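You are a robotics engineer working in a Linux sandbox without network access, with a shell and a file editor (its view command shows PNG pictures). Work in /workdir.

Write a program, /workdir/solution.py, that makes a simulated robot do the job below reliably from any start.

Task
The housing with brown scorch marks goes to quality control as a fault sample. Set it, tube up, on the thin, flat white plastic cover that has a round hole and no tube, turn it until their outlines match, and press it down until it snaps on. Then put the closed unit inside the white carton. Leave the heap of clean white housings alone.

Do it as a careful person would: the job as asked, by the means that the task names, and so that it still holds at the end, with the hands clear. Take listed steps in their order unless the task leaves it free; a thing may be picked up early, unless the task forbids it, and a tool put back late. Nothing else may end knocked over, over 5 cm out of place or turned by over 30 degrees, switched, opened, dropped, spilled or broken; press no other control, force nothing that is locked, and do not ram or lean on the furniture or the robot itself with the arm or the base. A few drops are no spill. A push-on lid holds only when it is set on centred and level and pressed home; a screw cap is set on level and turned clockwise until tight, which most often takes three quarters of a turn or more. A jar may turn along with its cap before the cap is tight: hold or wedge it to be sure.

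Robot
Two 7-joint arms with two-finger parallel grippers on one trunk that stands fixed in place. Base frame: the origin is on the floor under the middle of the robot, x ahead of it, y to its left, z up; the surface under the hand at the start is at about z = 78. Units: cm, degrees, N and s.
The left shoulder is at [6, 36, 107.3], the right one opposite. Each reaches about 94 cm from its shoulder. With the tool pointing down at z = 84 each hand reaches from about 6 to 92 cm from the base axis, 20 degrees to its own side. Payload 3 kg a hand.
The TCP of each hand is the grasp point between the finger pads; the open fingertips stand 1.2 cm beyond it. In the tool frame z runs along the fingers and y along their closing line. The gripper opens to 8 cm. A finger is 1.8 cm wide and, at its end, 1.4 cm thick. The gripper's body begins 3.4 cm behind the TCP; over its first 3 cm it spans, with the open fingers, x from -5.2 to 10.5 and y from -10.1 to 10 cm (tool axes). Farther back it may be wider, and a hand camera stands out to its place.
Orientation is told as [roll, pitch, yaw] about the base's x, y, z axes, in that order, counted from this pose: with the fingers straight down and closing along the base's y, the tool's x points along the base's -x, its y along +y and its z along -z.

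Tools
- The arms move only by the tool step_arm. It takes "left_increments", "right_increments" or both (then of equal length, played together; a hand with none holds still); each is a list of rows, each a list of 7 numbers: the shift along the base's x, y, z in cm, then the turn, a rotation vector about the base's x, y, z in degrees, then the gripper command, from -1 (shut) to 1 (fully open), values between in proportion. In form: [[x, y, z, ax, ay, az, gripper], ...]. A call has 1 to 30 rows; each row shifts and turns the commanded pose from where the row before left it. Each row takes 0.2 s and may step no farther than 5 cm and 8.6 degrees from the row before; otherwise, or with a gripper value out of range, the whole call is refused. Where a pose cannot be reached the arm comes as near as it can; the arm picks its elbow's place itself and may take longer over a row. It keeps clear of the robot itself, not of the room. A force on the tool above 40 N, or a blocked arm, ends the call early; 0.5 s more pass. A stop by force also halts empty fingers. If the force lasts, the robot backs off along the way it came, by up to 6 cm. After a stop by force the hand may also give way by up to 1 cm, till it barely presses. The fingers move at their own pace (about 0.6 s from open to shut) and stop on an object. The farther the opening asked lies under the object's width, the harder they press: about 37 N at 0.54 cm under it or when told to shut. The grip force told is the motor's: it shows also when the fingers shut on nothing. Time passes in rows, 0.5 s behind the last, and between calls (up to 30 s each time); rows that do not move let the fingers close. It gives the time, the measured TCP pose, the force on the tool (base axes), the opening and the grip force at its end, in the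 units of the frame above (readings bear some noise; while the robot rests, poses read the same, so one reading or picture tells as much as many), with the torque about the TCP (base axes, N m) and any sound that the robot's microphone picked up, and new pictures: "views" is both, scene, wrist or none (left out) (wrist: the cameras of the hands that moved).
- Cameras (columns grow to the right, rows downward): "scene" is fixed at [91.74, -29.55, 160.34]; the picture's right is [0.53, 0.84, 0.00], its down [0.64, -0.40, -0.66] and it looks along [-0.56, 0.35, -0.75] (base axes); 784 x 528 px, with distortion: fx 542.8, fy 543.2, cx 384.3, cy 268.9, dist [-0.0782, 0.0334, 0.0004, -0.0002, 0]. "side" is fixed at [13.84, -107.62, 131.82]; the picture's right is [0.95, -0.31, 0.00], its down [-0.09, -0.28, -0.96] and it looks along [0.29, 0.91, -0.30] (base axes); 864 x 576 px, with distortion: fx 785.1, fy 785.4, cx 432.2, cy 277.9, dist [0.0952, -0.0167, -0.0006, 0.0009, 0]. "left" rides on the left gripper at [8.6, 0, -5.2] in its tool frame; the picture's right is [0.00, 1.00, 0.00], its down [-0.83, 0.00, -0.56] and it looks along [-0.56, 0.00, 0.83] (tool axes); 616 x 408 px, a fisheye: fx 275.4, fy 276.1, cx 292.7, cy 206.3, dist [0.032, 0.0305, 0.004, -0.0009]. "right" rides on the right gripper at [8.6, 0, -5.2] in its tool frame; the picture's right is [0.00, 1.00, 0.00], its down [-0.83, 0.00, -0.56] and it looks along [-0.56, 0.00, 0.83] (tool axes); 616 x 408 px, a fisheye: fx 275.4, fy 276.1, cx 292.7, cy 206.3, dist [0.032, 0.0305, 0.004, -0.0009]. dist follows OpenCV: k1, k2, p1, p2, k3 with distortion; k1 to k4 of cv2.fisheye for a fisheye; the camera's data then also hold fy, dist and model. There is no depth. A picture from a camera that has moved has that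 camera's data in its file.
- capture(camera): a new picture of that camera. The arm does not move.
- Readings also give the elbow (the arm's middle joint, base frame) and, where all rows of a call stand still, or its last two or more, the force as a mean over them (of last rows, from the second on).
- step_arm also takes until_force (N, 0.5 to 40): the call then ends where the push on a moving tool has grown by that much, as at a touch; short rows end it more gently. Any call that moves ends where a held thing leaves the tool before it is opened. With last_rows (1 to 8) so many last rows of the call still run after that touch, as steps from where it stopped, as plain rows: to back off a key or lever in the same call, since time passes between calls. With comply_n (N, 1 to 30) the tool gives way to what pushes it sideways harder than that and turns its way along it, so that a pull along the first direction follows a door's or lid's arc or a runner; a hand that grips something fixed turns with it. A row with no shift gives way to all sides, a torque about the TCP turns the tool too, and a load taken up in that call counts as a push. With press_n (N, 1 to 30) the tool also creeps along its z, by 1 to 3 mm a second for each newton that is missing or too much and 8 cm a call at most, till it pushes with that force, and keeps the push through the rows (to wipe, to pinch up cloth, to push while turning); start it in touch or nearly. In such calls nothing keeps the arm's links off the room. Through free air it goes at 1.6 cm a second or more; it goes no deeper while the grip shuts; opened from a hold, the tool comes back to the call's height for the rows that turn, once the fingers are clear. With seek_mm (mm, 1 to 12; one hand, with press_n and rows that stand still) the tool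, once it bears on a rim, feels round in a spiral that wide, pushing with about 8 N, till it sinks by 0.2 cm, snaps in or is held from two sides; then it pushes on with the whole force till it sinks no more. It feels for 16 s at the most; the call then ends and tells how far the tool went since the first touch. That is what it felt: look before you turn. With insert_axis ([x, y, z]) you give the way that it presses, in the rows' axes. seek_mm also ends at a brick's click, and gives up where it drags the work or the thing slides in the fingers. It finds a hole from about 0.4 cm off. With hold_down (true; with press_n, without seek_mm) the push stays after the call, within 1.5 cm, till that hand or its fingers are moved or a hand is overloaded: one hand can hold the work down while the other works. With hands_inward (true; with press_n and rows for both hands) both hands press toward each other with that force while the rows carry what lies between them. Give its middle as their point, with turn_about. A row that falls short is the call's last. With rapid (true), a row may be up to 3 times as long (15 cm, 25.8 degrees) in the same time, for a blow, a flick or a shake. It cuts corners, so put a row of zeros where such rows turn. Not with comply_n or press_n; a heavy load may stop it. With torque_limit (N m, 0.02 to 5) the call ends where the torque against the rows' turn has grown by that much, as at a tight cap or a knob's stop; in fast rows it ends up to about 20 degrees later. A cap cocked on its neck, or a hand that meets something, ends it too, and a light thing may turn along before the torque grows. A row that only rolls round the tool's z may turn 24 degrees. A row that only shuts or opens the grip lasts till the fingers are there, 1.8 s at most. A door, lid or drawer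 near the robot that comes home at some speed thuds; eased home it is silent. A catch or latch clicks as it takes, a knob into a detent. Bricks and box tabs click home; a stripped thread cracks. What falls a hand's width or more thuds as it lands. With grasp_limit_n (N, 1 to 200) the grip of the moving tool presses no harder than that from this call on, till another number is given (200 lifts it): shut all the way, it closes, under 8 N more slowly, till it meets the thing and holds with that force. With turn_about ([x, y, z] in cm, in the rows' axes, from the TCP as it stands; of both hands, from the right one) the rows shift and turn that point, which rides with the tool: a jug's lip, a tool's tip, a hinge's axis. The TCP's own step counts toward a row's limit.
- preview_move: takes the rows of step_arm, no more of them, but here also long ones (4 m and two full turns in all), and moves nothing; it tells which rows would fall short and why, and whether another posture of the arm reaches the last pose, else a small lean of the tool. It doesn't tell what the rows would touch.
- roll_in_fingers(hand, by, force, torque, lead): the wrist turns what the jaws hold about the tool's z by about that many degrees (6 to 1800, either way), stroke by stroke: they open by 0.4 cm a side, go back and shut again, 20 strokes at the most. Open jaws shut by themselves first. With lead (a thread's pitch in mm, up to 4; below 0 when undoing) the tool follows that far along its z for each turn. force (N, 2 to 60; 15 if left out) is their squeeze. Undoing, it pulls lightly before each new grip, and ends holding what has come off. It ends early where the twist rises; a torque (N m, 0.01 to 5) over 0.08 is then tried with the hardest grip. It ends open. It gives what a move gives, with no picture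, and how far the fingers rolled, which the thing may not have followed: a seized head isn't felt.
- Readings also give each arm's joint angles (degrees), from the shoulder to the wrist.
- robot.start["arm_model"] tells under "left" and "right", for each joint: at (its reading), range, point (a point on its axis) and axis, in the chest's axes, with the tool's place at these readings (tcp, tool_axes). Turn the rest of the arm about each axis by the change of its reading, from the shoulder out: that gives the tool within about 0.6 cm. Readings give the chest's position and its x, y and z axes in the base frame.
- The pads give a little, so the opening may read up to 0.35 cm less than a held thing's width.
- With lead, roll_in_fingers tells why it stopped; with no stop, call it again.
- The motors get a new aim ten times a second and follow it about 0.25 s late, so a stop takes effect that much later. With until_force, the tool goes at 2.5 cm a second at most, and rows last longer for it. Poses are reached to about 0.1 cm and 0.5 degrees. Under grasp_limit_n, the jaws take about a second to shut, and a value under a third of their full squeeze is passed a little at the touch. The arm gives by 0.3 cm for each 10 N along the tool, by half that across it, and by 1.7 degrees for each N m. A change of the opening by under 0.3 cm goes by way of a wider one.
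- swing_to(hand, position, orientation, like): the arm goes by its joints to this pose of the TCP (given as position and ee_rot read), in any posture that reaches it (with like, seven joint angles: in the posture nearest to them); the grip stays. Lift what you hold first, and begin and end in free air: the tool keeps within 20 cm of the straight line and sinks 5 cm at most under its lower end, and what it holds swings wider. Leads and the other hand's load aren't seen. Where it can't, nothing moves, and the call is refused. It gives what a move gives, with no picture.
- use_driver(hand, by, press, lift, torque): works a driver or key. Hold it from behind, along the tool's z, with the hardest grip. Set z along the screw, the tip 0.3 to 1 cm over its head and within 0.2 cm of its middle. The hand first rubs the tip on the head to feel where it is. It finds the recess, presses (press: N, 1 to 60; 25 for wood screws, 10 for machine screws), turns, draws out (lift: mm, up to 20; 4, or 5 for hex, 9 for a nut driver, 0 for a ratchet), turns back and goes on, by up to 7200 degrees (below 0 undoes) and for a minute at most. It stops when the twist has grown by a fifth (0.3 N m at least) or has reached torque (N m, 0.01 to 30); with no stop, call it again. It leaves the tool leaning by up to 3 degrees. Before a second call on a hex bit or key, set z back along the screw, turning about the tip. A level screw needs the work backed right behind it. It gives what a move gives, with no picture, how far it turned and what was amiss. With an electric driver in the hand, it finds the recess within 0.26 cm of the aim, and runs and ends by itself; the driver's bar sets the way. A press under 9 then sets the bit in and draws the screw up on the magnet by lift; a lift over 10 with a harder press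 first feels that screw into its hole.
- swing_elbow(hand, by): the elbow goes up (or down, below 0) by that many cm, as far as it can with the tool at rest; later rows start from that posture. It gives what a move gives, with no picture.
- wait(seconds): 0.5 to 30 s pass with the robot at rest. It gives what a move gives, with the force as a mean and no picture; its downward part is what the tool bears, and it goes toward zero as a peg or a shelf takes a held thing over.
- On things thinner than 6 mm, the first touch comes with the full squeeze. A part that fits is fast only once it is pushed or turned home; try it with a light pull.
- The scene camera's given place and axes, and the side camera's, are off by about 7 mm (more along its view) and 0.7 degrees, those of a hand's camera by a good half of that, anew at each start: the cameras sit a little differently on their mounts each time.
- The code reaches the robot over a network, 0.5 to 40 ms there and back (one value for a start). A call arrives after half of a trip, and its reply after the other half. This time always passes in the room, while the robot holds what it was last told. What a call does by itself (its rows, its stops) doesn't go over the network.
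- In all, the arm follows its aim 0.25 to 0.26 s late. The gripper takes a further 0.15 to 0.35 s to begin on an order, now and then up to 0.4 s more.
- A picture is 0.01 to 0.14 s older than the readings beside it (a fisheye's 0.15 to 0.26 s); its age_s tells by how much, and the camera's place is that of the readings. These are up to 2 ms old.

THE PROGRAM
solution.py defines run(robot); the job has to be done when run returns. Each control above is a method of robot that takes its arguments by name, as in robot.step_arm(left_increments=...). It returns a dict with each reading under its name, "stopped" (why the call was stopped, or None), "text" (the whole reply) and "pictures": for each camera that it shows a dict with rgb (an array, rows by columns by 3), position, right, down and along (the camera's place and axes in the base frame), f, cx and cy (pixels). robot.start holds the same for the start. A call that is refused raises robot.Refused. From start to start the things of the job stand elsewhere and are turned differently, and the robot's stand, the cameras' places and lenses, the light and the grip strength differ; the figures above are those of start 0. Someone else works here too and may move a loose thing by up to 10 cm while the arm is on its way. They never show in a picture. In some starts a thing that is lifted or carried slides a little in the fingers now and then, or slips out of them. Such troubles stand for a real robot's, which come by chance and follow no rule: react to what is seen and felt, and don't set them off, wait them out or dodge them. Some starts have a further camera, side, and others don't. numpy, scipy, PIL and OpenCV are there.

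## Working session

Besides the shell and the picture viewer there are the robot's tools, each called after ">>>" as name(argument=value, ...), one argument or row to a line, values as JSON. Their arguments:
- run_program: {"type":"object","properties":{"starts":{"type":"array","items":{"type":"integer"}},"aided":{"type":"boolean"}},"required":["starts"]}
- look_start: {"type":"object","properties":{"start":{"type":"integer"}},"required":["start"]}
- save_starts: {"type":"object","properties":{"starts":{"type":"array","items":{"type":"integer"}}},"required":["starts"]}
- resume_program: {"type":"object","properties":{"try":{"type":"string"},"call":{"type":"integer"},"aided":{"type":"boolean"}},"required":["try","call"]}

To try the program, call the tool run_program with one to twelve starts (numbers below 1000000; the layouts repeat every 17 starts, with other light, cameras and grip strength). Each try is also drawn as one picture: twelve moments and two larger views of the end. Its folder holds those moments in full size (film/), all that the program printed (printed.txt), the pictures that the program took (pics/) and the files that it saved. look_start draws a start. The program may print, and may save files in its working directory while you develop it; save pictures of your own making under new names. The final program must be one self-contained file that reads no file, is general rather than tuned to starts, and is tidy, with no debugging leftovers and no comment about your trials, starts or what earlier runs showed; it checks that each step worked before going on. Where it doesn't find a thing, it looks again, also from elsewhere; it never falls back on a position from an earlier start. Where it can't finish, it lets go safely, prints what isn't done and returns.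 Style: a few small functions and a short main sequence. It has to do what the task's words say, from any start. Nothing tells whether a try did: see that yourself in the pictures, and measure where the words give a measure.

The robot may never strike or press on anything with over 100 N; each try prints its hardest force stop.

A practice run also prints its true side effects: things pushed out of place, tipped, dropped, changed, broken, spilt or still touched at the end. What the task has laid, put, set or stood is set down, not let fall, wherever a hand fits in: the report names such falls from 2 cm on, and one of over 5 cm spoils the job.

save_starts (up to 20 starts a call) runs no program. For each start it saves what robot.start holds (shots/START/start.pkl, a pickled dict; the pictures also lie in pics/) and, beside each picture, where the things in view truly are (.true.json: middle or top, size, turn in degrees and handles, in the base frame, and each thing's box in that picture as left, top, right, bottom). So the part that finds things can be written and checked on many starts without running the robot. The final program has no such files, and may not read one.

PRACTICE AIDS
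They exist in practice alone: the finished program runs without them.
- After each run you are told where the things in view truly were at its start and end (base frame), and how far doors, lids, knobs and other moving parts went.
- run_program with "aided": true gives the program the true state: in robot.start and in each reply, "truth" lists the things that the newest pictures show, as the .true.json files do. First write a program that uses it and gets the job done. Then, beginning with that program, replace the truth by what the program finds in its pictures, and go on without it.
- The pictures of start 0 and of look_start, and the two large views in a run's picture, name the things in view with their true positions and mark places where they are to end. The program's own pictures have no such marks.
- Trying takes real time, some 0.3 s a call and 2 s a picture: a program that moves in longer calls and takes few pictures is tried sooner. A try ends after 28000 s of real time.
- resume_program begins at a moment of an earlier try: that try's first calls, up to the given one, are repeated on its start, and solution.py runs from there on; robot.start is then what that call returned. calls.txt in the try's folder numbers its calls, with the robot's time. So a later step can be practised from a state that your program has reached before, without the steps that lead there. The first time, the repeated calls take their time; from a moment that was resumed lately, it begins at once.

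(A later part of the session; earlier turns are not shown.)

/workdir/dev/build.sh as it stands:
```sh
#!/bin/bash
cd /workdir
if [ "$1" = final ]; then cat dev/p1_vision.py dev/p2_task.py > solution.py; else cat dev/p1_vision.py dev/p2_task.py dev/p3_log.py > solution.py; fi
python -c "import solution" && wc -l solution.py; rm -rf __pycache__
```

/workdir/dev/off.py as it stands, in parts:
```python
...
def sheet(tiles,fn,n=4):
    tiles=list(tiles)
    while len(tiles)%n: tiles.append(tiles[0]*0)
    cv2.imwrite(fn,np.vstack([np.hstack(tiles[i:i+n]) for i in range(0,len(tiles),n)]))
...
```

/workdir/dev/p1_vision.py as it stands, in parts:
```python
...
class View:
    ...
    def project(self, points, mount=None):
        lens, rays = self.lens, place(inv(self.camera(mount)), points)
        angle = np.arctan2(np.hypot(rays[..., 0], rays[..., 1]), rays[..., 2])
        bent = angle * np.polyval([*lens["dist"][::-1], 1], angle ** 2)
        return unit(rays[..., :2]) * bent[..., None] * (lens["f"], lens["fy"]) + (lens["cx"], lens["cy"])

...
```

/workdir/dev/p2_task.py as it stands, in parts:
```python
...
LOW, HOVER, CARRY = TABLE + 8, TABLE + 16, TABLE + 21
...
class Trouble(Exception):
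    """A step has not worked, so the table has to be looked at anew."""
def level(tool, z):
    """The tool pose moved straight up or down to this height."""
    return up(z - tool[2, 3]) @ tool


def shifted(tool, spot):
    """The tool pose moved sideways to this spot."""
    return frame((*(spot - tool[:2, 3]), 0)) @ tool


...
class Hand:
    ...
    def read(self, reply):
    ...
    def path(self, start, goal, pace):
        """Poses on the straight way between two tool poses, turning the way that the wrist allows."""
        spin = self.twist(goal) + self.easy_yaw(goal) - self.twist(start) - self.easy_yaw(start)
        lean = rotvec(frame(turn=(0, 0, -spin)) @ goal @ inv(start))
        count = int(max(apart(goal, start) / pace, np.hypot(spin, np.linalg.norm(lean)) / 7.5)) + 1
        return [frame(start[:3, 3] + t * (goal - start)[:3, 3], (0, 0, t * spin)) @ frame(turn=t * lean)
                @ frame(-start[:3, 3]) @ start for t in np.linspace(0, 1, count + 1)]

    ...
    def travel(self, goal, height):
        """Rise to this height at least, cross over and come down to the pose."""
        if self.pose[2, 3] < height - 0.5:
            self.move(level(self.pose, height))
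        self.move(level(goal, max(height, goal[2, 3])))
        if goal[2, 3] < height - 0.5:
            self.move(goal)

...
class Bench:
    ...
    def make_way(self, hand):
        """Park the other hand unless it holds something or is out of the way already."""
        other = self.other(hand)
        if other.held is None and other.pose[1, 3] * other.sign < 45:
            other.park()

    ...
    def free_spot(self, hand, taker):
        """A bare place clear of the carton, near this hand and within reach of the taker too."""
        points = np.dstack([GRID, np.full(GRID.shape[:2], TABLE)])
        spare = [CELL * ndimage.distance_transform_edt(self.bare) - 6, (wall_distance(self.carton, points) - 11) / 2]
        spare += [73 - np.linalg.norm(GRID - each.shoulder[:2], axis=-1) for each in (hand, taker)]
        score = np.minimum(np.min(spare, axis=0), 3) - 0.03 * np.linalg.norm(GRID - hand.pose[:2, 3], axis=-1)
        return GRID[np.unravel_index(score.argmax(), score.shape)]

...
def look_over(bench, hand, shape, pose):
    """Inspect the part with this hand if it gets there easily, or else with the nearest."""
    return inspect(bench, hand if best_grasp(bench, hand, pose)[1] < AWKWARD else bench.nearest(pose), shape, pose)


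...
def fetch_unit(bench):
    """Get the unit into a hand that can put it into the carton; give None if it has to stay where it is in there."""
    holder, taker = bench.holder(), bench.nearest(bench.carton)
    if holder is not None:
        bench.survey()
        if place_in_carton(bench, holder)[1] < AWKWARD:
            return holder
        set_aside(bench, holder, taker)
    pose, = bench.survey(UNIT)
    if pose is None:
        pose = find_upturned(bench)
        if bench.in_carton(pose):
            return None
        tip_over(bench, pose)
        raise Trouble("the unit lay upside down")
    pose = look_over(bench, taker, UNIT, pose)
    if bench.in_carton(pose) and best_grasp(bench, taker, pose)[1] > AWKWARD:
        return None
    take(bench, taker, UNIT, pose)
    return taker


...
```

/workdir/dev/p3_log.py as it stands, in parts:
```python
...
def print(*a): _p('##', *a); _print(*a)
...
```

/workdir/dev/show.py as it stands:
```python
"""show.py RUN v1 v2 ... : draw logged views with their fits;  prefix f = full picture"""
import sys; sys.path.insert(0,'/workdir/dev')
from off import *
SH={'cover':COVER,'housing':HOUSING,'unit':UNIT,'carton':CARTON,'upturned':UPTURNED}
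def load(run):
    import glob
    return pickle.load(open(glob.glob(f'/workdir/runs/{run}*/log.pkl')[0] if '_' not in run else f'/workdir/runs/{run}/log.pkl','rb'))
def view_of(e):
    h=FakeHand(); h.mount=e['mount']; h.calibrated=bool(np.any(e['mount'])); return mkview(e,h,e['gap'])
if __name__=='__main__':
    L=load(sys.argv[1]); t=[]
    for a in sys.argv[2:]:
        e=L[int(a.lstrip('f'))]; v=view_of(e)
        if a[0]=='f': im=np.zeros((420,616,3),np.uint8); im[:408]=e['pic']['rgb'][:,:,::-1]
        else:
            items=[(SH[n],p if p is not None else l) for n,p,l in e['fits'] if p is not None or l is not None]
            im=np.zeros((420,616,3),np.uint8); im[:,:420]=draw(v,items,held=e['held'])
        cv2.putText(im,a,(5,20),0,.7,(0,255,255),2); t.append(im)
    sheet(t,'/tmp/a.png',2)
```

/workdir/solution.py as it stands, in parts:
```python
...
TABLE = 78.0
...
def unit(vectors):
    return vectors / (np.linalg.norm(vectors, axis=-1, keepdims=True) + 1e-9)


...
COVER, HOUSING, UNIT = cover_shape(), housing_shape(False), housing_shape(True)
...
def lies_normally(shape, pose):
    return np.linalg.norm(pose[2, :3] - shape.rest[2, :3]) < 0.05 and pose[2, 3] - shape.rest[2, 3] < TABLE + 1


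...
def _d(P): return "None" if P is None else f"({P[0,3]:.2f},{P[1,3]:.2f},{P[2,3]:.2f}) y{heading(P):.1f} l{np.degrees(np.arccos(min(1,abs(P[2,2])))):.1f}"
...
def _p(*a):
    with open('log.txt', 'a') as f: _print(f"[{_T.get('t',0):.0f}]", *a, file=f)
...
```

View /workdir/runs/019_start16/film.png

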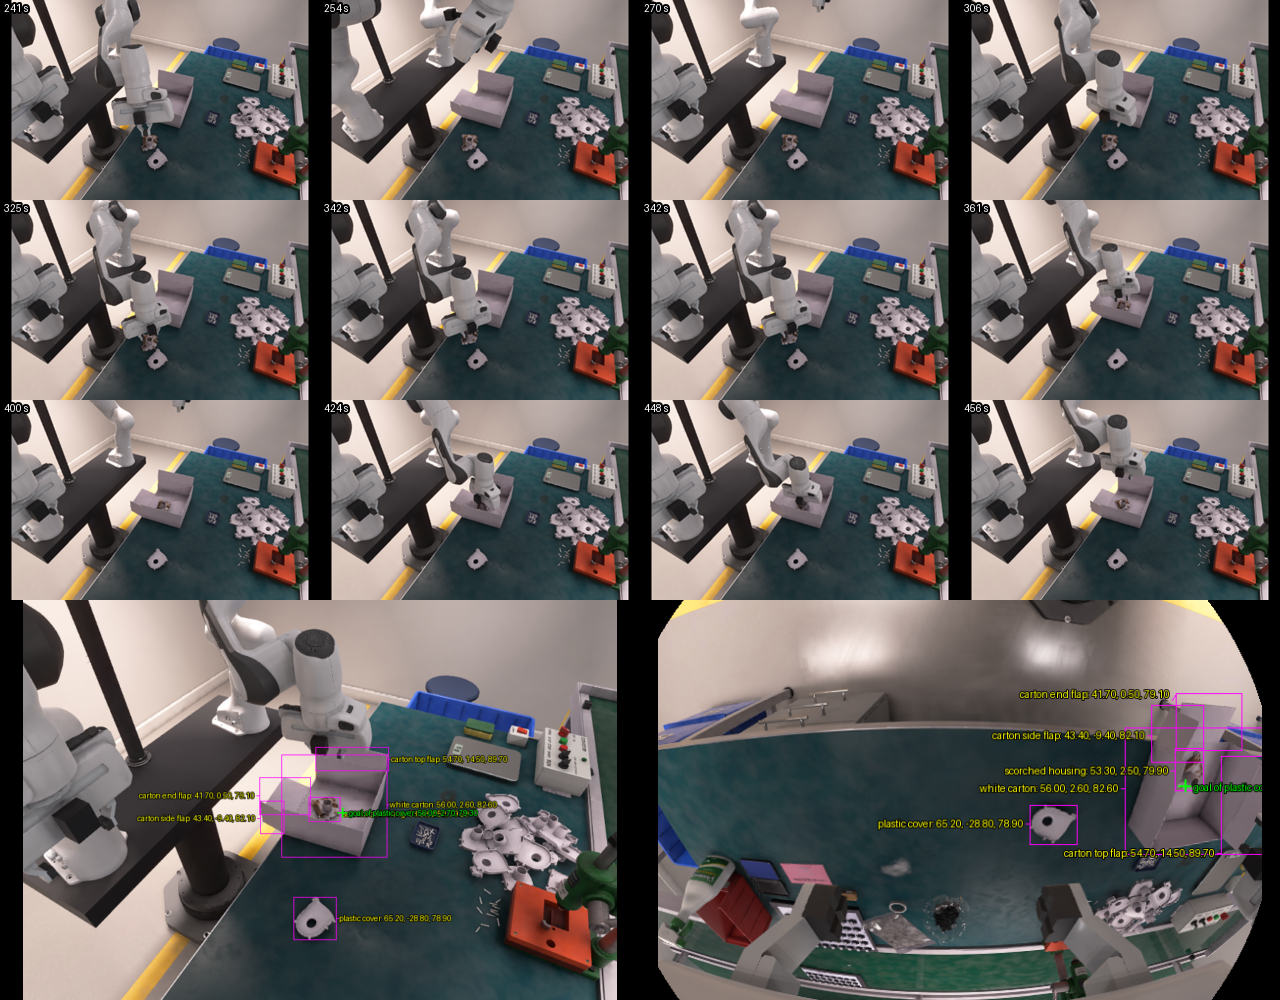

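```bash
cd /workdir; head -45 runs/017_start16/log.txt | cut -c1-150; ls runs/019_start16 runs/019_start16/film; head -3 runs/019_start16/calls.txt; sed -n 112,122p runs/019_start16/calls.txt; python - <<'E'
import cv2,glob,numpy as np
a=cv2.imread(sorted(glob.glob('/workdir/runs/019_start16/film/*'))[0]); print(a.shape)
import sys; sys.path.insert(0,'/workdir/dev')
from show import *
L=load('019_start16'); O=load('017_start16')
ims=[e['pic']['rgb'][:,:,::-1] for e in (L[1],L[2],O[21],O[24])]
cv2.imwrite('/tmp/a.png',np.vstack([np.hstack(ims[:2]),np.hstack(ims[2:])]))
E
```

```text
[7] v0 r carton (56.20,2.34,78.05) y5.5 l0.1 0.68
[7] v0 r housing (73.23,-10.21,77.83) y-89.8 l0.1 0.61
[7] v0 r cover (64.86,-29.92,79.74) y69.1 l12.9 0.84
[7] FALL stale housing [-2.7  3.1]
[7] best_grasp right strain 12.12 lean 0 twist [20] reach [8]
[19] v1 r housing (73.23,-10.12,78.08) y-90.1 l0.0 0.75
[24] v2 r housing (73.28,-9.85,78.06) y-90.0 l0.1 0.82
[30] v3 r housing (73.08,-9.70,78.13) y-90.0 l0.1 0.82
[30] v0 r carton (55.94,2.64,78.03) y5.7 l0.1 0.68
[30] inspect [ 0.17 -0.18 -0.04  0.04  0.12 -0.06] (73.01,-9.96,78.01) y-89.9 l0.1
[30] FALL stale late [-0.1  6.8]
[30] best_grasp right strain 1.67 lean 10 twist [113, -93] reach [1, 26]
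[30] best_grasp right strain 1.67 lean 10 twist [113] reach [1]
[30] best_grasp left strain 12.12 lean 0 twist [-101] reach [1]
[30] best_grasp right strain 1.67 lean 10 twist [113] reach [1]
[41] v4 r housing (73.01,-9.95,77.99) y-89.7 l0.1 0.82
[41] ## Setback: the part has been moved.
[56] v5 r carton (55.94,2.64,78.04) y5.6 l0.1 0.68
[56] v5 r housing (72.91,-9.96,77.98) y-90.6 l0.0 0.60
[56] v5 r cover (64.66,-29.67,79.69) y68.9 l12.8 0.81
[56] FALL stale cover [-1.2  2.9]
[56] best_grasp right strain 0.74 lean 10 twist [48] reach [7]
[69] v6 r housing (73.01,-9.96,78.00) y-89.9 l0.0 0.83
[69] inspect [ 0.17 -0.18 -0.04  0.04  0.12 -0.06] (73.01,-9.96,78.00) y-89.9 l0.0
[69] best_grasp right strain 0.90 lean 10 twist [89, -88] reach [4, 27]
[69] best_grasp right strain 0.90 lean 10 twist [89, -88] reach [4, 27]
[78] v7 r housing (73.02,-9.94,78.04) y-89.7 l0.1 0.83
[85] v8 r housing (72.99,-9.99,78.02) y-89.4 l0.2 0.82
[98] pick gap 2.48
[98]   carry HIGH right [ 62. -28.  88.] turn -177
[100]    right [] stopped in row 6 (right hand): the held thing left the tool [73.2, -9.97, 98.91] [-0.5, -0.2, -0.9] 0.0
[100] ## Setback: the tube is not between the fingers.
[108] v9 r carton (55.95,2.62,78.03) y5.6 l0.1 0.68
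[108] v9 r housing (72.66,-9.17,77.99) y-109.1 l0.0 0.62
[108] v9 r cover (64.67,-29.67,79.67) y69.0 l12.9 0.84
[108] best_grasp right strain 0.75 lean 20 twist [49] reach [6]
[121] v10 r housing (72.75,-9.16,78.01) y-109.1 l0.0 0.82
[121] inspect [ 0.17 -0.18 -0.04  0.04  0.12 -0.06] (72.75,-9.16,78.01) y-109.1 l0.0
[121] best_grasp right strain 0.69 lean 20 twist [49, -119] reach [6, 26]
[121] best_grasp right strain 0.69 lean 20 twist [49, -119] reach [6, 26]
[128] v11 r housing (72.77,-9.16,78.06) y-109.0 l0.1 0.85
[136] v12 r housing (72.72,-9.21,78.05) y-109.1 l0.3 0.79
[144] pick gap 2.42
[144]   carry HIGH right [ 63. -31.  88.] turn -168
[154] v13 hold [ 0.02 -0.05 -0.46] [-0.1  0.9  0.8] 0.62
runs/019_start16:
calls.txt
film
film.png
log.pkl
log.txt
pics
printed.txt
solution.py

runs/019_start16/film:
00_241s.png
01_254s.png
02_270s.png
03_306s.png
04_325s.png
05_342s.png
06_342s.png
07_361s.png
08_400s.png
09_424s.png
10_448s.png
11_456s.png
1 3.2 s step_arm
2 4.8 s step_arm
3 5.9 s step_arm
112 232.8 s step_arm
113 233.5 s step_arm
114 234.6 s wait
115 236.1 s step_arm
116 237.2 s step_arm
117 239.2 s step_arm
118 247.3 s step_arm
119 249.6 s step_arm
120 251.8 s step_arm
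121 254.4 s step_arm
122 255.9 s step_arm
(400, 640, 3)
```

View /tmp/a.png

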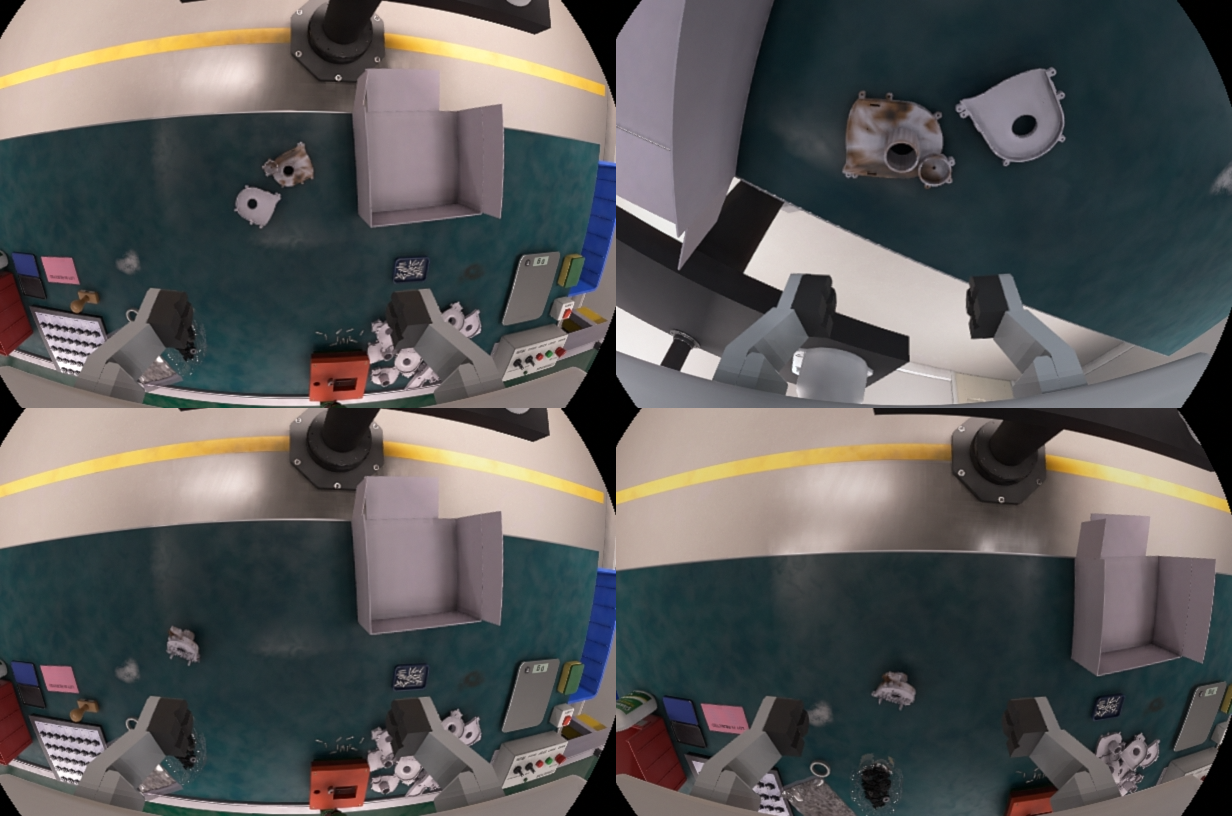

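```bash
cd /workdir; python - <<'E'
p='dev/p2_task.py'; s=open(p).read()
def rep(a,b):
    global s
    assert s.count(a)==1,(a,s.count(a)); s=s.replace(a,b)
rep('''    pose = look_over(bench, taker, UNIT, pose)
''','''    pose = look_over(bench, taker, UNIT, pose)
    if lies_normally(HOUSING, pose):
        bench.closed = False
        raise Trouble("the housing lies flat, so its cover is off")
''')
open(p,'w').write(s)
E
cat > dev/x5.py <<'E'


# ================================================================ development: drop parts tilted over, to practise the righting
_X = {}
_carry0, _run0 = carry, run
def _flip(bench, hand, why):
    bench.make_way(hand)
    spot = bench.free_spot(hand, hand); out = unit(spot - hand.shoulder[:2])
    hand.travel(level(shifted(hand.pose, spot), TABLE + 22), CARRY)
    axis = np.array([out[1], -out[0], 0]) * 8
    step = lambda rows, g: hand.robot.step_arm(**{hand.side + '_increments': [[*map(float, r), g] for r in rows]})
    r = step([[0, 0, -0.2, *axis]] * 14, -1.0)
    _p('FALL', why, r[hand.side + '_position'], r[hand.side + '_ee_rot'], r['stopped'])
    hand.read(step([[0] * 6] * 3, 0.5)) if hand.held is None else step([[0] * 6] * 3, 0.5)
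    hand.robot.wait(seconds=1)
    hand.read(step([[0, 0, 0.4, *-axis]] * 14, 0.5))
def carry(bench, hand, goal):
    caller = __import__('sys')._getframe(1).f_code.co_name
    if _X.pop(caller, None): _flip(bench, hand, caller)
    _carry0(bench, hand, goal)
_tip = tip_over
def tip_over(bench, pose):
    _p('FALL: tip_over', _d(pose)); _tip(bench, pose); _p('FALL: tipped')
def run(robot):
    _X.update(close_unit=True, pack_unit=True)
    _run0(robot)
E
dev/build.sh; cat dev/x5.py >> solution.py
```

```text
1044 solution.py
```

>>> run_program(
  starts=[0,4,5,8],
  aided=true,
)

```text
start 0: the program ran to its end; ended at 1954 s after 425 calls; force stops 0; side effects: housing tipped; picture: runs/020_start0/film.png
truly, at the start (base frame, cm): plastic cover middle [53.3, -19.9, 78.9], turned 12.0 degrees; white carton middle [50.3, 16.2, 82.6], turned -9.0 degrees; carton top flap middle [51.9, 28.0, 89.7], turned to -6.0 degrees (shut 90.0, open -6.0); pin dish middle [75.0, 10.0, 78.7], turned -90.0 degrees; scorched housing middle [68.0, -5.3, 79.7], turned -90.0 degrees; carton side flap middle [35.2, 7.6, 82.1], turned to 14.0 degrees (shut 90.0, open 14.0); carton end flap middle [35.9, 17.6, 79.1], turned to 11.0 degrees (shut 90.0, open 12.0); plastic housing middle [86.8, 14.9, 79.7], turned -81.0 degrees; plastic housing middle [89.9, 23.2, 80.2], turned -56.0 degrees; plastic housing middle [92.5, 14.2, 81.8], turned 3.0 degrees; plastic housing middle [90.5, 6.5, 79.7], turned 30.0 degrees; bench scale tare button middle [75.4, 45.5, 79.9], slid to -0.0 (shut 0.0, open 0.2); plastic housing middle [92.3, 29.5, 79.7], turned -150.0 degrees
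truly, at the end (base frame, cm): plastic cover middle [53.3, -19.9, 78.9], turned 12.0 degrees; white carton middle [50.3, 16.2, 82.6], turned -9.0 degrees; scorched housing middle [61.9, -14.2, 80.1], turned 95.0 degrees; carton top flap middle [51.9, 28.0, 89.7], turned to -6.0 degrees (shut 90.0, open -6.0); pin dish middle [75.0, 10.0, 78.7], turned -90.0 degrees; carton side flap middle [35.2, 7.6, 82.1], turned to 14.0 degrees (shut 90.0, open 14.0); plastic housing middle [90.5, 6.5, 79.7], turned 30.0 degrees; press ram middle [102.9, -7.0, 101.8], slid to -0.0 (shut -0.1, open 4.7); black pawl middle [88.5, -41.7, 78.6], turned -159.0 degrees; plastic housing middle [86.8, 14.9, 79.7], turned -81.0 degrees; black pawl middle [88.5, -42.9, 78.4], turned -79.0 degrees; black pawl middle [90.0, -42.0, 78.6], turned 66.0 degrees; black pawl middle [87.8, -44.3, 78.2], turned -14.0 degrees; black pawl middle [89.8, -42.5, 78.2], turned -96.0 degrees
truly, parts that move: carton top flap turns from 90 (shut) to -6 (open) degrees: -6 at the start, -6 to -6 on the way, -6 at the end; carton side flap turns from 90 (shut) to 14 (open) degrees: 14 at the start, 14 to 14 on the way, 14 at the end; carton end flap turns from 90 (shut) to 12 (open) degrees: 11 at the start, 11 to 11 on the way, 11 at the end; bench scale tare button slides from 0 (shut) to 2 (open) mm: -0 at the start, -0 to -0 on the way, -0 at the end; press ram slides from -1 (shut) to 47 (open) mm: -0 at the start, -0 to -0 on the way, -0 at the end
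Setback: the tube is not between the fingers.
Setback: a thing is no longer where it was seen.
Setback: a thing is no longer where it was seen.
Setback: a thing is no longer where it was seen.
Setback: a thing is no longer where it was seen.
Setback: a thing is no longer where it was seen.
Setback: a thing is no longer where it was seen.
Not done: the unit is not closed and not set down in the carton.

start 4: the program ran to its end; ended at 1762 s after 421 calls; force stops 0; side effects: housing tipped; picture: runs/020_start4/film.png
truly, at the start (base frame, cm): plastic cover middle [78.8, -26.5, 78.9], turned -122.0 degrees; white carton middle [51.9, 18.1, 82.6], turned 167.0 degrees; carton top flap middle [49.4, 6.5, 89.7], turned to -6.0 degrees (shut 90.0, open -6.0); carton side flap middle [67.6, 25.6, 82.1], turned to 14.0 degrees (shut 90.0, open 14.0); carton end flap middle [66.1, 15.6, 79.1], turned to 11.0 degrees (shut 90.0, open 12.0); pin dish middle [75.0, 10.0, 78.7], turned -90.0 degrees; scorched housing middle [68.0, -5.3, 79.7], turned -90.0 degrees; plastic housing middle [86.8, 14.9, 79.7], turned -81.0 degrees; plastic housing middle [89.9, 23.2, 80.2], turned -56.0 degrees; plastic housing middle [92.5, 14.2, 81.8], turned 3.0 degrees; plastic housing middle [90.5, 6.5, 79.7], turned 30.0 degrees; bench scale tare button middle [75.4, 45.5, 79.9], slid to -0.0 (shut 0.0, open 0.2)
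truly, at the end (base frame, cm): plastic cover middle [78.8, -26.5, 78.9], turned -122.0 degrees; white carton middle [51.9, 18.1, 82.6], turned 167.0 degrees; scorched housing middle [58.3, -26.2, 80.1], turned 85.0 degrees; carton top flap middle [49.4, 6.5, 89.7], turned to -6.0 degrees (shut 90.0, open -6.0); black pawl middle [88.5, -41.7, 78.6], turned -159.0 degrees; black pawl middle [88.5, -42.9, 78.4], turned -79.0 degrees; black pawl middle [87.8, -44.3, 78.2], turned -14.0 degrees; black pawl middle [90.0, -42.0, 78.6], turned 66.0 degrees; black pawl middle [89.3, -44.1, 78.6], turned -135.0 degrees; black pawl middle [89.0, -45.5, 78.8], turned -120.0 degrees; black pawl middle [91.6, -42.2, 78.5], turned 25.0 degrees; black pawl middle [90.3, -45.2, 78.2], turned 84.0 degrees; black pawl middle [91.2, -43.5, 78.2], turned 105.0 degrees; black pawl middle [89.5, -46.7, 78.2], turned 159.0 degrees; black pawl middle [90.0, -46.5, 78.6], turned -126.0 degrees; black pawl middle [91.4, -44.2, 78.6], turned -82.0 degrees
truly, parts that move: carton top flap turns from 90 (shut) to -6 (open) degrees: -6 at the start, -6 to -6 on the way, -6 at the end; carton side flap turns from 90 (shut) to 14 (open) degrees: 14 at the start, 14 to 14 on the way, 14 at the end; carton end flap turns from 90 (shut) to 12 (open) degrees: 11 at the start, 11 to 11 on the way, 11 at the end; bench scale tare button slides from 0 (shut) to 2 (open) mm: -0 at the start, -0 to -0 on the way, -0 at the end; press ram slides from -1 (shut) to 47 (open) mm: -0 at the start, -0 to -0 on the way, -0 at the end
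Setback: the tube is not between the fingers.
Setback: a thing is no longer where it was seen.
Setback: a thing is no longer where it was seen.
Setback: a thing is no longer where it was seen.
Setback: a thing is no longer where it was seen.
Setback: a thing is no longer where it was seen.
Setback: a thing is no longer where it was seen.
Not done: the unit is not closed and not set down in the carton.

start 5: the program ran to its end; ended at 2475 s after 664 calls; force stops 0; side effects: none; picture: runs/020_start5/film.png
truly, at the start (base frame, cm): plastic cover middle [54.2, -23.2, 78.9], turned -22.0 degrees; white carton middle [52.1, 21.7, 82.6], turned 1.0 degrees; carton top flap middle [51.6, 33.6, 89.7], turned to -6.0 degrees (shut 90.0, open -6.0); steel pin middle [73.4, 12.6, 78.6], turned 57.0 degrees; bench scale tare button middle [75.4, 45.5, 79.9], slid to -0.0 (shut 0.0, open 0.2); steel pin middle [74.6, 12.6, 78.6], turned 13.0 degrees; steel pin middle [74.7, 11.9, 78.9], turned 166.0 degrees; steel pin middle [73.7, 11.1, 78.6], turned -159.0 degrees; carton end flap middle [37.7, 20.6, 79.1], turned to 11.0 degrees (shut 90.0, open 12.0); steel pin middle [73.3, 10.6, 78.6], turned -131.0 degrees; steel pin middle [76.2, 12.2, 78.8], turned -13.0 degrees; steel pin middle [75.4, 11.5, 78.6], turned -163.0 degrees; steel pin middle [76.3, 12.3, 78.6], turned -118.0 degrees; steel pin middle [74.9, 10.4, 78.8], turned 151.0 degrees; steel pin middle [73.6, 9.7, 78.6], turned 87.0 degrees; carton side flap middle [38.7, 10.6, 82.1], turned to 14.0 degrees (shut 90.0, open 14.0)
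truly, at the end (base frame, cm): plastic cover middle [60.8, -29.6, 81.6], turned -37.0 degrees; white carton middle [52.1, 21.7, 82.6], turned 1.0 degrees; scorched housing middle [58.9, -28.5, 80.0], turned -36.0 degrees; carton top flap middle [51.6, 33.6, 89.7], turned to -6.0 degrees (shut 90.0, open -6.0); black pawl middle [88.5, -41.7, 78.6], turned -159.0 degrees; black pawl middle [88.5, -42.9, 78.4], turned -79.0 degrees; black pawl middle [87.8, -44.3, 78.2], turned -14.0 degrees; black pawl middle [90.0, -42.0, 78.6], turned 66.0 degrees; black pawl middle [89.3, -44.1, 78.6], turned -135.0 degrees; black pawl middle [89.0, -45.5, 78.8], turned -120.0 degrees; black pawl middle [91.6, -42.2, 78.5], turned 25.0 degrees; black pawl middle [90.3, -45.2, 78.2], turned 84.0 degrees; black pawl middle [89.5, -46.7, 78.2], turned 159.0 degrees; black pawl middle [90.0, -46.5, 78.6], turned -126.0 degrees; black pawl middle [91.2, -43.5, 78.2], turned 105.0 degrees; black pawl middle [91.4, -44.2, 78.6], turned -82.0 degrees
truly, parts that move: carton top flap turns from 90 (shut) to -6 (open) degrees: -6 at the start, -6 to -6 on the way, -6 at the end; bench scale tare button slides from 0 (shut) to 2 (open) mm: -0 at the start, -0 to -0 on the way, -0 at the end; carton end flap turns from 90 (shut) to 12 (open) degrees: 11 at the start, 11 to 11 on the way, 11 at the end; carton side flap turns from 90 (shut) to 14 (open) degrees: 14 at the start, 14 to 14 on the way, 14 at the end; press ram slides from -1 (shut) to 47 (open) mm: -0 at the start, -0 to -0 on the way, -0 at the end; lamp switch turns from -12 (shut) to 12 (open) degrees: 12 at the start, 12 to 12 on the way, 12 at the end; mains switch turns from 0 (shut) to 90 (open) degrees: 90 at the start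, 90 to 90 on the way, 90 at the end; start button slides from 0 (shut) to 5 (open) mm: -0 at the start, -0 to -0 on the way, -0 at the end
Setback: the tube is not between the fingers.
Setback: the tube is not between the fingers.
Setback: the unit lay upside down.
Setback: the unit lay upside down.
Setback: the unit lay upside down.
Setback: the unit lay upside down.
Setback: the unit lay upside down.
Setback: a thing is no longer where it was seen.
Setback: a thing is no longer where it was seen.
Setback: the unit lay upside down.
Not done: the unit is closed, but not set down in the carton.

start 8: the program ran to its end; ended at 1849 s after 569 calls; force stops 0; side effects: housing was dropped, not set down; picture: runs/020_start8/film.png
truly, at the start (base frame, cm): plastic cover middle [60.4, -39.9, 78.9], turned 173.0 degrees; white carton middle [54.8, 29.4, 82.6], turned 36.0 degrees; carton side flap middle [50.1, 12.6, 82.1], turned to 14.0 degrees (shut 90.0, open 14.0); steel pin middle [73.4, 12.6, 78.6], turned 57.0 degrees; steel pin middle [74.7, 11.9, 78.9], turned 166.0 degrees; steel pin middle [73.7, 11.1, 78.6], turned -159.0 degrees; steel pin middle [73.3, 10.6, 78.6], turned -131.0 degrees; steel pin middle [74.9, 10.4, 78.8], turned 151.0 degrees; steel pin middle [73.6, 9.7, 78.6], turned 87.0 degrees; steel pin middle [76.2, 12.2, 78.8], turned -13.0 degrees; steel pin middle [75.0, 10.6, 78.6], turned -146.0 degrees; steel pin middle [75.4, 11.5, 78.6], turned -163.0 degrees; steel pin middle [75.3, 8.9, 78.9], turned -6.0 degrees; steel pin middle [74.9, 9.8, 78.6], turned 32.0 degrees; steel pin middle [73.4, 7.8, 78.6], turned 7.0 degrees; steel pin middle [76.3, 12.3, 78.6], turned -118.0 degrees
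truly, at the end (base frame, cm): plastic cover middle [51.0, -33.7, 81.6], turned -136.0 degrees; white carton middle [54.8, 29.4, 82.6], turned 36.0 degrees; scorched housing middle [52.4, -32.0, 80.0], turned -136.0 degrees; carton top flap middle [47.6, 38.9, 89.7], turned to -6.0 degrees (shut 90.0, open -6.0); black pawl middle [87.8, -44.3, 78.2], turned -14.0 degrees; black pawl middle [88.5, -41.7, 78.6], turned -159.0 degrees
truly, parts that move: carton side flap turns from 90 (shut) to 14 (open) degrees: 14 at the start, 14 to 14 on the way, 14 at the end; carton top flap turns from 90 (shut) to -6 (open) degrees: -6 at the start, -6 to -6 on the way, -6 at the end; carton end flap turns from 90 (shut) to 12 (open) degrees: 11 at the start, 11 to 11 on the way, 11 at the end; bench scale tare button slides from 0 (shut) to 2 (open) mm: -0 at the start, -0 to -0 on the way, -0 at the end
Setback: the tube is not between the fingers.
Setback: the tube is not between the fingers.
Setback: the tube is not between the fingers.
Setback: the unit lay upside down.
Setback: the unit lay upside down.
Setback: the unit lay upside down.
Setback: the unit lay upside down.
Setback: the unit lay upside down.
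Setback: the unit lay upside down.
Not done: the unit is closed, but not set down in the carton.
```

```bash
cd /workdir; for s in 0 5; do echo == $s; sed -n '/FALL/,$p' runs/020_start$s/log.txt | grep -v "best_grasp\|None $" | head -$((s==0?22:75)) | cut -c1-140; done
```

```text
== 0
[60] FALL close_unit [61.34, -30.36, 98.26] [1.3, -71.2, 4.0] None
[72] ## Setback: the tube is not between the fingers.
[77] v6 r carton (50.20,16.20,78.10) y-8.4 l0.1 0.73
[77] v6 r cover (52.26,-20.01,79.68) y12.0 l12.8 0.83
[346] v9 l upturned (62.94,-13.86,81.09) y123.2 l49.8 0.59
[346] FALL: tip_over (62.94,-13.86,81.09) y123.2 l49.8
[383] ## Setback: a thing is no longer where it was seen.
[402] v19 r carton (50.20,16.24,78.10) y-8.3 l0.1 0.71
[402] v19 r cover (52.26,-20.00,79.69) y12.1 l12.8 0.82
[676] v22 l upturned (63.04,-14.18,80.86) y124.0 l49.5 0.59
[676] FALL: tip_over (63.04,-14.18,80.86) y124.0 l49.5
[714] ## Setback: a thing is no longer where it was seen.
[732] v32 r carton (50.20,16.25,78.10) y-8.3 l0.1 0.73
[732] v32 r cover (52.27,-19.98,79.67) y11.7 l12.8 0.83
[994] v40 r upturned (61.91,-14.71,81.24) y45.5 l54.0 0.57
[994] FALL: tip_over (61.91,-14.71,81.24) y45.5 l54.0
[1031] ## Setback: a thing is no longer where it was seen.
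[1050] v45 r carton (50.19,16.23,78.10) y-8.3 l0.1 0.73
[1050] v45 r cover (52.23,-19.99,79.68) y11.6 l12.8 0.83
[1299] v53 r upturned (61.92,-14.40,81.03) y41.4 l53.7 0.65
[1299] FALL: tip_over (61.92,-14.40,81.03) y41.4 l53.7
[1336] ## Setback: a thing is no longer where it was seen.
== 5
[59] FALL close_unit [68.62, -40.33, 98.12] [-68.3, -33.7, 73.5] None
[70] ## Setback: the tube is not between the fingers.
[75] v6 r carton (52.14,21.49,78.07) y1.4 l0.1 0.70
[75] v6 r housing (68.49,-34.01,77.99) y-125.6 l0.0 0.57
[75] v6 r cover (53.26,-22.91,79.69) y-22.0 l12.8 0.75
[86] v7 r housing (68.42,-33.87,78.03) y-124.9 l0.1 0.68
[86] inspect [-0.17 -0.02  0.3  -0.08 -0.06  0.02] (68.42,-33.87,78.03) y-124.9 l0.1
[93] v8 r housing (68.42,-33.86,78.04) y-124.9 l0.0 0.70
[100] v9 r housing (68.39,-33.86,78.09) y-124.9 l0.1 0.80
[113] pick gap 2.43
[113]   carry 8.0 right [ 68. -34.  86.] turn 0
[115]   carry 8.0 right [ 52. -21.  88.] turn 87
[119] v10 hold [-0.08  0.01 -0.2 ] [-0.1  1.   2.8] 0.64
[119] v10 r cover (53.34,-22.81,79.78) y-22.2 l12.8 0.88
[126] v11 hold [-0.01  0.03 -0.01] [ 0.1 -0.1 -0.1] 0.60
[126] v11 r cover (53.33,-22.80,79.75) y-22.3 l12.8 0.87
[132] line_up [ 0.02 -0.02  0.82] [-0.3 -0.  -0.1]
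[135]    right ['heard: snap'] stopped in row 10 (right hand): TOUCH [53.07, -22.29, 82.86] [0.6, -0.3, 1.8] 2.43
[150] v13 l carton (51.58,21.46,77.98) y1.7 l0.0 0.72
[150] place_in_carton right strain 0.36 (-2.50,0.00,1.87) y-30.0 l12.8 wall 2.8
[154] place_in_carton right strain 0.36 (-2.50,0.00,1.87) y-30.0 l12.8 wall 2.8
[154]   carry 21.0 right [ 54. -14. 100.] turn -6
[156] FALL pack_unit [54.48, -14.27, 97.42] [-112.7, -4.4, 100.8] None
[167] ## Setback: the tube is not between the fingers.
[173] v14 r carton (52.12,21.52,78.07) y1.5 l0.1 0.71
[384] v14 r upturned (52.62,-23.78,81.61) y-46.6 l42.8 0.75
[384] FALL: tip_over (52.62,-23.78,81.61) y-46.6 l42.8
[414] v26 r upturned (52.78,-23.71,81.50) y-45.7 l44.0 0.64
[414] inspect [-0.17 -0.02  0.3  -0.08 -0.06  0.02] (52.78,-23.71,81.50) y-45.7 l44.0
[433] FALL: tipped
[433] ## Setback: the unit lay upside down.
[438] v27 r carton (52.15,21.51,78.07) y1.4 l0.1 0.70
[692] v27 r upturned (53.74,-24.81,81.91) y-43.5 l43.2 0.78
[692] FALL: tip_over (53.74,-24.81,81.91) y-43.5 l43.2
[724] v39 r upturned (53.75,-24.71,81.58) y-42.3 l41.1 0.68
[724] inspect [-0.17 -0.02  0.3  -0.08 -0.06  0.02] (53.75,-24.71,81.58) y-42.3 l41.1
[746] FALL: tipped
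[746] ## Setback: the unit lay upside down.
[751] v40 r carton (52.12,21.55,78.07) y1.4 l0.1 0.70
[986] v40 r upturned (55.05,-25.80,81.86) y-42.3 l43.3 0.75
[986] FALL: tip_over (55.05,-25.80,81.86) y-42.3 l43.3
[1015] v52 r upturned (55.03,-25.70,81.53) y-40.8 l40.9 0.72
[1015] inspect [-0.17 -0.02  0.3  -0.08 -0.06  0.02] (55.03,-25.70,81.53) y-40.8 l40.9
[1035] FALL: tipped
[1035] ## Setback: the unit lay upside down.
[1040] v53 r carton (52.12,21.51,78.07) y1.5 l0.1 0.70
[1271] v53 r upturned (56.10,-26.74,81.86) y-40.3 l43.7 0.73
[1271] FALL: tip_over (56.10,-26.74,81.86) y-40.3 l43.7
[1303] v65 r upturned (56.09,-26.61,81.57) y-38.8 l41.0 0.70
[1303] inspect [-0.17 -0.02  0.3  -0.08 -0.06  0.02] (56.09,-26.61,81.57) y-38.8 l41.0
[1323] FALL: tipped
[1323] ## Setback: the unit lay upside down.
[1329] v66 r carton (52.13,21.50,78.06) y1.4 l0.1 0.70
[1567] v66 r upturned (57.42,-27.57,81.52) y-38.6 l42.6 0.77
[1567] FALL: tip_over (57.42,-27.57,81.52) y-38.6 l42.6
[1595] v78 r upturned (57.46,-27.63,81.74) y-37.4 l44.4 0.66
[1595] inspect [-0.17 -0.02  0.3  -0.08 -0.06  0.02] (57.46,-27.63,81.74) y-37.4 l44.4
[1615] FALL: tipped
[1615] ## Setback: the unit lay upside down.
[1620] v79 r carton (52.10,21.54,78.06) y1.4 l0.1 0.70
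[1841] v90 l unit (77.15,67.13,80.78) y-38.3 l41.0 0.52
[1863] ## Setback: a thing is no longer where it was seen.
[1896] v92 r carton (52.08,21.57,78.09) y1.5 l0.1 0.69
[2133] v103 l unit (77.11,67.19,80.69) y-34.9 l36.9 0.49
[2155] ## Setback: a thing is no longer where it was seen.
[2187] v105 r carton (52.11,21.53,78.09) y1.4 l0.1 0.68
[2424] v105 r upturned (58.58,-28.21,81.40) y-39.6 l42.0 0.78
[2424] FALL: tip_over (58.58,-28.21,81.40) y-39.6 l42.0
[2455] v117 r upturned (58.54,-28.09,81.50) y-37.3 l40.8 0.73
[2455] inspect [-0.17 -0.02  0.3  -0.08 -0.06  0.02] (58.54,-28.09,81.50) y-37.3 l40.8
[2475] FALL: tipped
[2475] ## Setback: the unit lay upside down.
[2475] ## Not done: the unit is closed, but not set down in the carton.
[2475] cpu 1492
```

```bash
cd /workdir; grep -n "upturned" runs/020_start0/log.txt | grep -v "None" | head -3;  grep -n "upturned None" runs/020_start0/log.txt | sed -n 4,6p; grep -n "upturned" runs/020_start4/log.txt | head -12; grep "upturned\|FALL" runs/020_start8/log.txt | head -12; python - <<'E'
import sys; sys.path.insert(0,'/workdir/dev')
from show import *
def crop(run,i,xyz,r=9):
    e=load(run)[i]; v=view_of(e); c=v.project(np.array([xyz],float))[0]; s=np.linalg.norm(v.project(np.array([xyz],float)+(r*.7,r*.7,0))[0]-c)
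    k=200/s; M=np.array([[k,0,200-k*c[0]],[0,k,200-k*c[1]]])
    im=cv2.warpAffine((255*(e['pic']['rgb'][:,:,::-1]/255.)**.75).astype(np.uint8),M,(400,400),flags=cv2.INTER_CUBIC)
    cv2.putText(im,f'{run} v{i}',(5,20),0,.6,(0,255,255),2); return im
t=[crop('020_start0',i,(61.9,-14.2,80.5)) for i in (6,8,9,18)]+[crop('020_start5',i,(52.7,-23.7,81)) for i in (14,15,16,26)]
sheet(t,'/tmp/a.png',4)
E
```

```text
35:[346] v9 l upturned (62.94,-13.86,81.09) y123.2 l49.8 0.59
56:[676] v22 l upturned (63.04,-14.18,80.86) y124.0 l49.5 0.59
82:[994] v40 r upturned (61.91,-14.71,81.24) y45.5 l54.0 0.57
37:[383] v18 r upturned None 
53:[676] v19 r upturned None 
54:[676] v20 l upturned None 
32:[283] v6 r upturned None 
33:[283] v7 l upturned None 
34:[283] v8 r upturned None 
35:[283] v9 l upturned None 
36:[283] v10 r upturned None 
37:[283] v11 l upturned None 
38:[283] v12 r upturned None 
39:[283] v13 l upturned None 
40:[283] v14 r upturned None 
41:[283] v15 l upturned None 
42:[283] v16 r upturned (58.86,-26.59,81.07) y71.6 l40.1 0.61
44:[319] v18 r upturned None 
[60] FALL close_unit [57.47, -19.53, 98.19] [-70.0, 17.0, 114.0] None
[211] FALL pack_unit [62.45, -39.01, 97.85] [-39.1, -73.2, 46.6] None
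[424] v18 r upturned (55.57,-28.41,81.38) y-139.3 l43.0 0.73
[424] FALL: tip_over (55.57,-28.41,81.38) y-139.3 l43.0
[454] v30 r upturned (55.48,-28.42,81.63) y-140.0 l43.9 0.83
[474] FALL: tipped
[686] v31 r upturned (54.91,-29.07,81.38) y-137.8 l42.9 0.75
[686] FALL: tip_over (54.91,-29.07,81.38) y-137.8 l42.9
[711] v43 r upturned (54.80,-29.05,81.66) y-138.5 l44.0 0.84
[731] FALL: tipped
[947] v44 r upturned None 
[947] v45 l upturned None 
```

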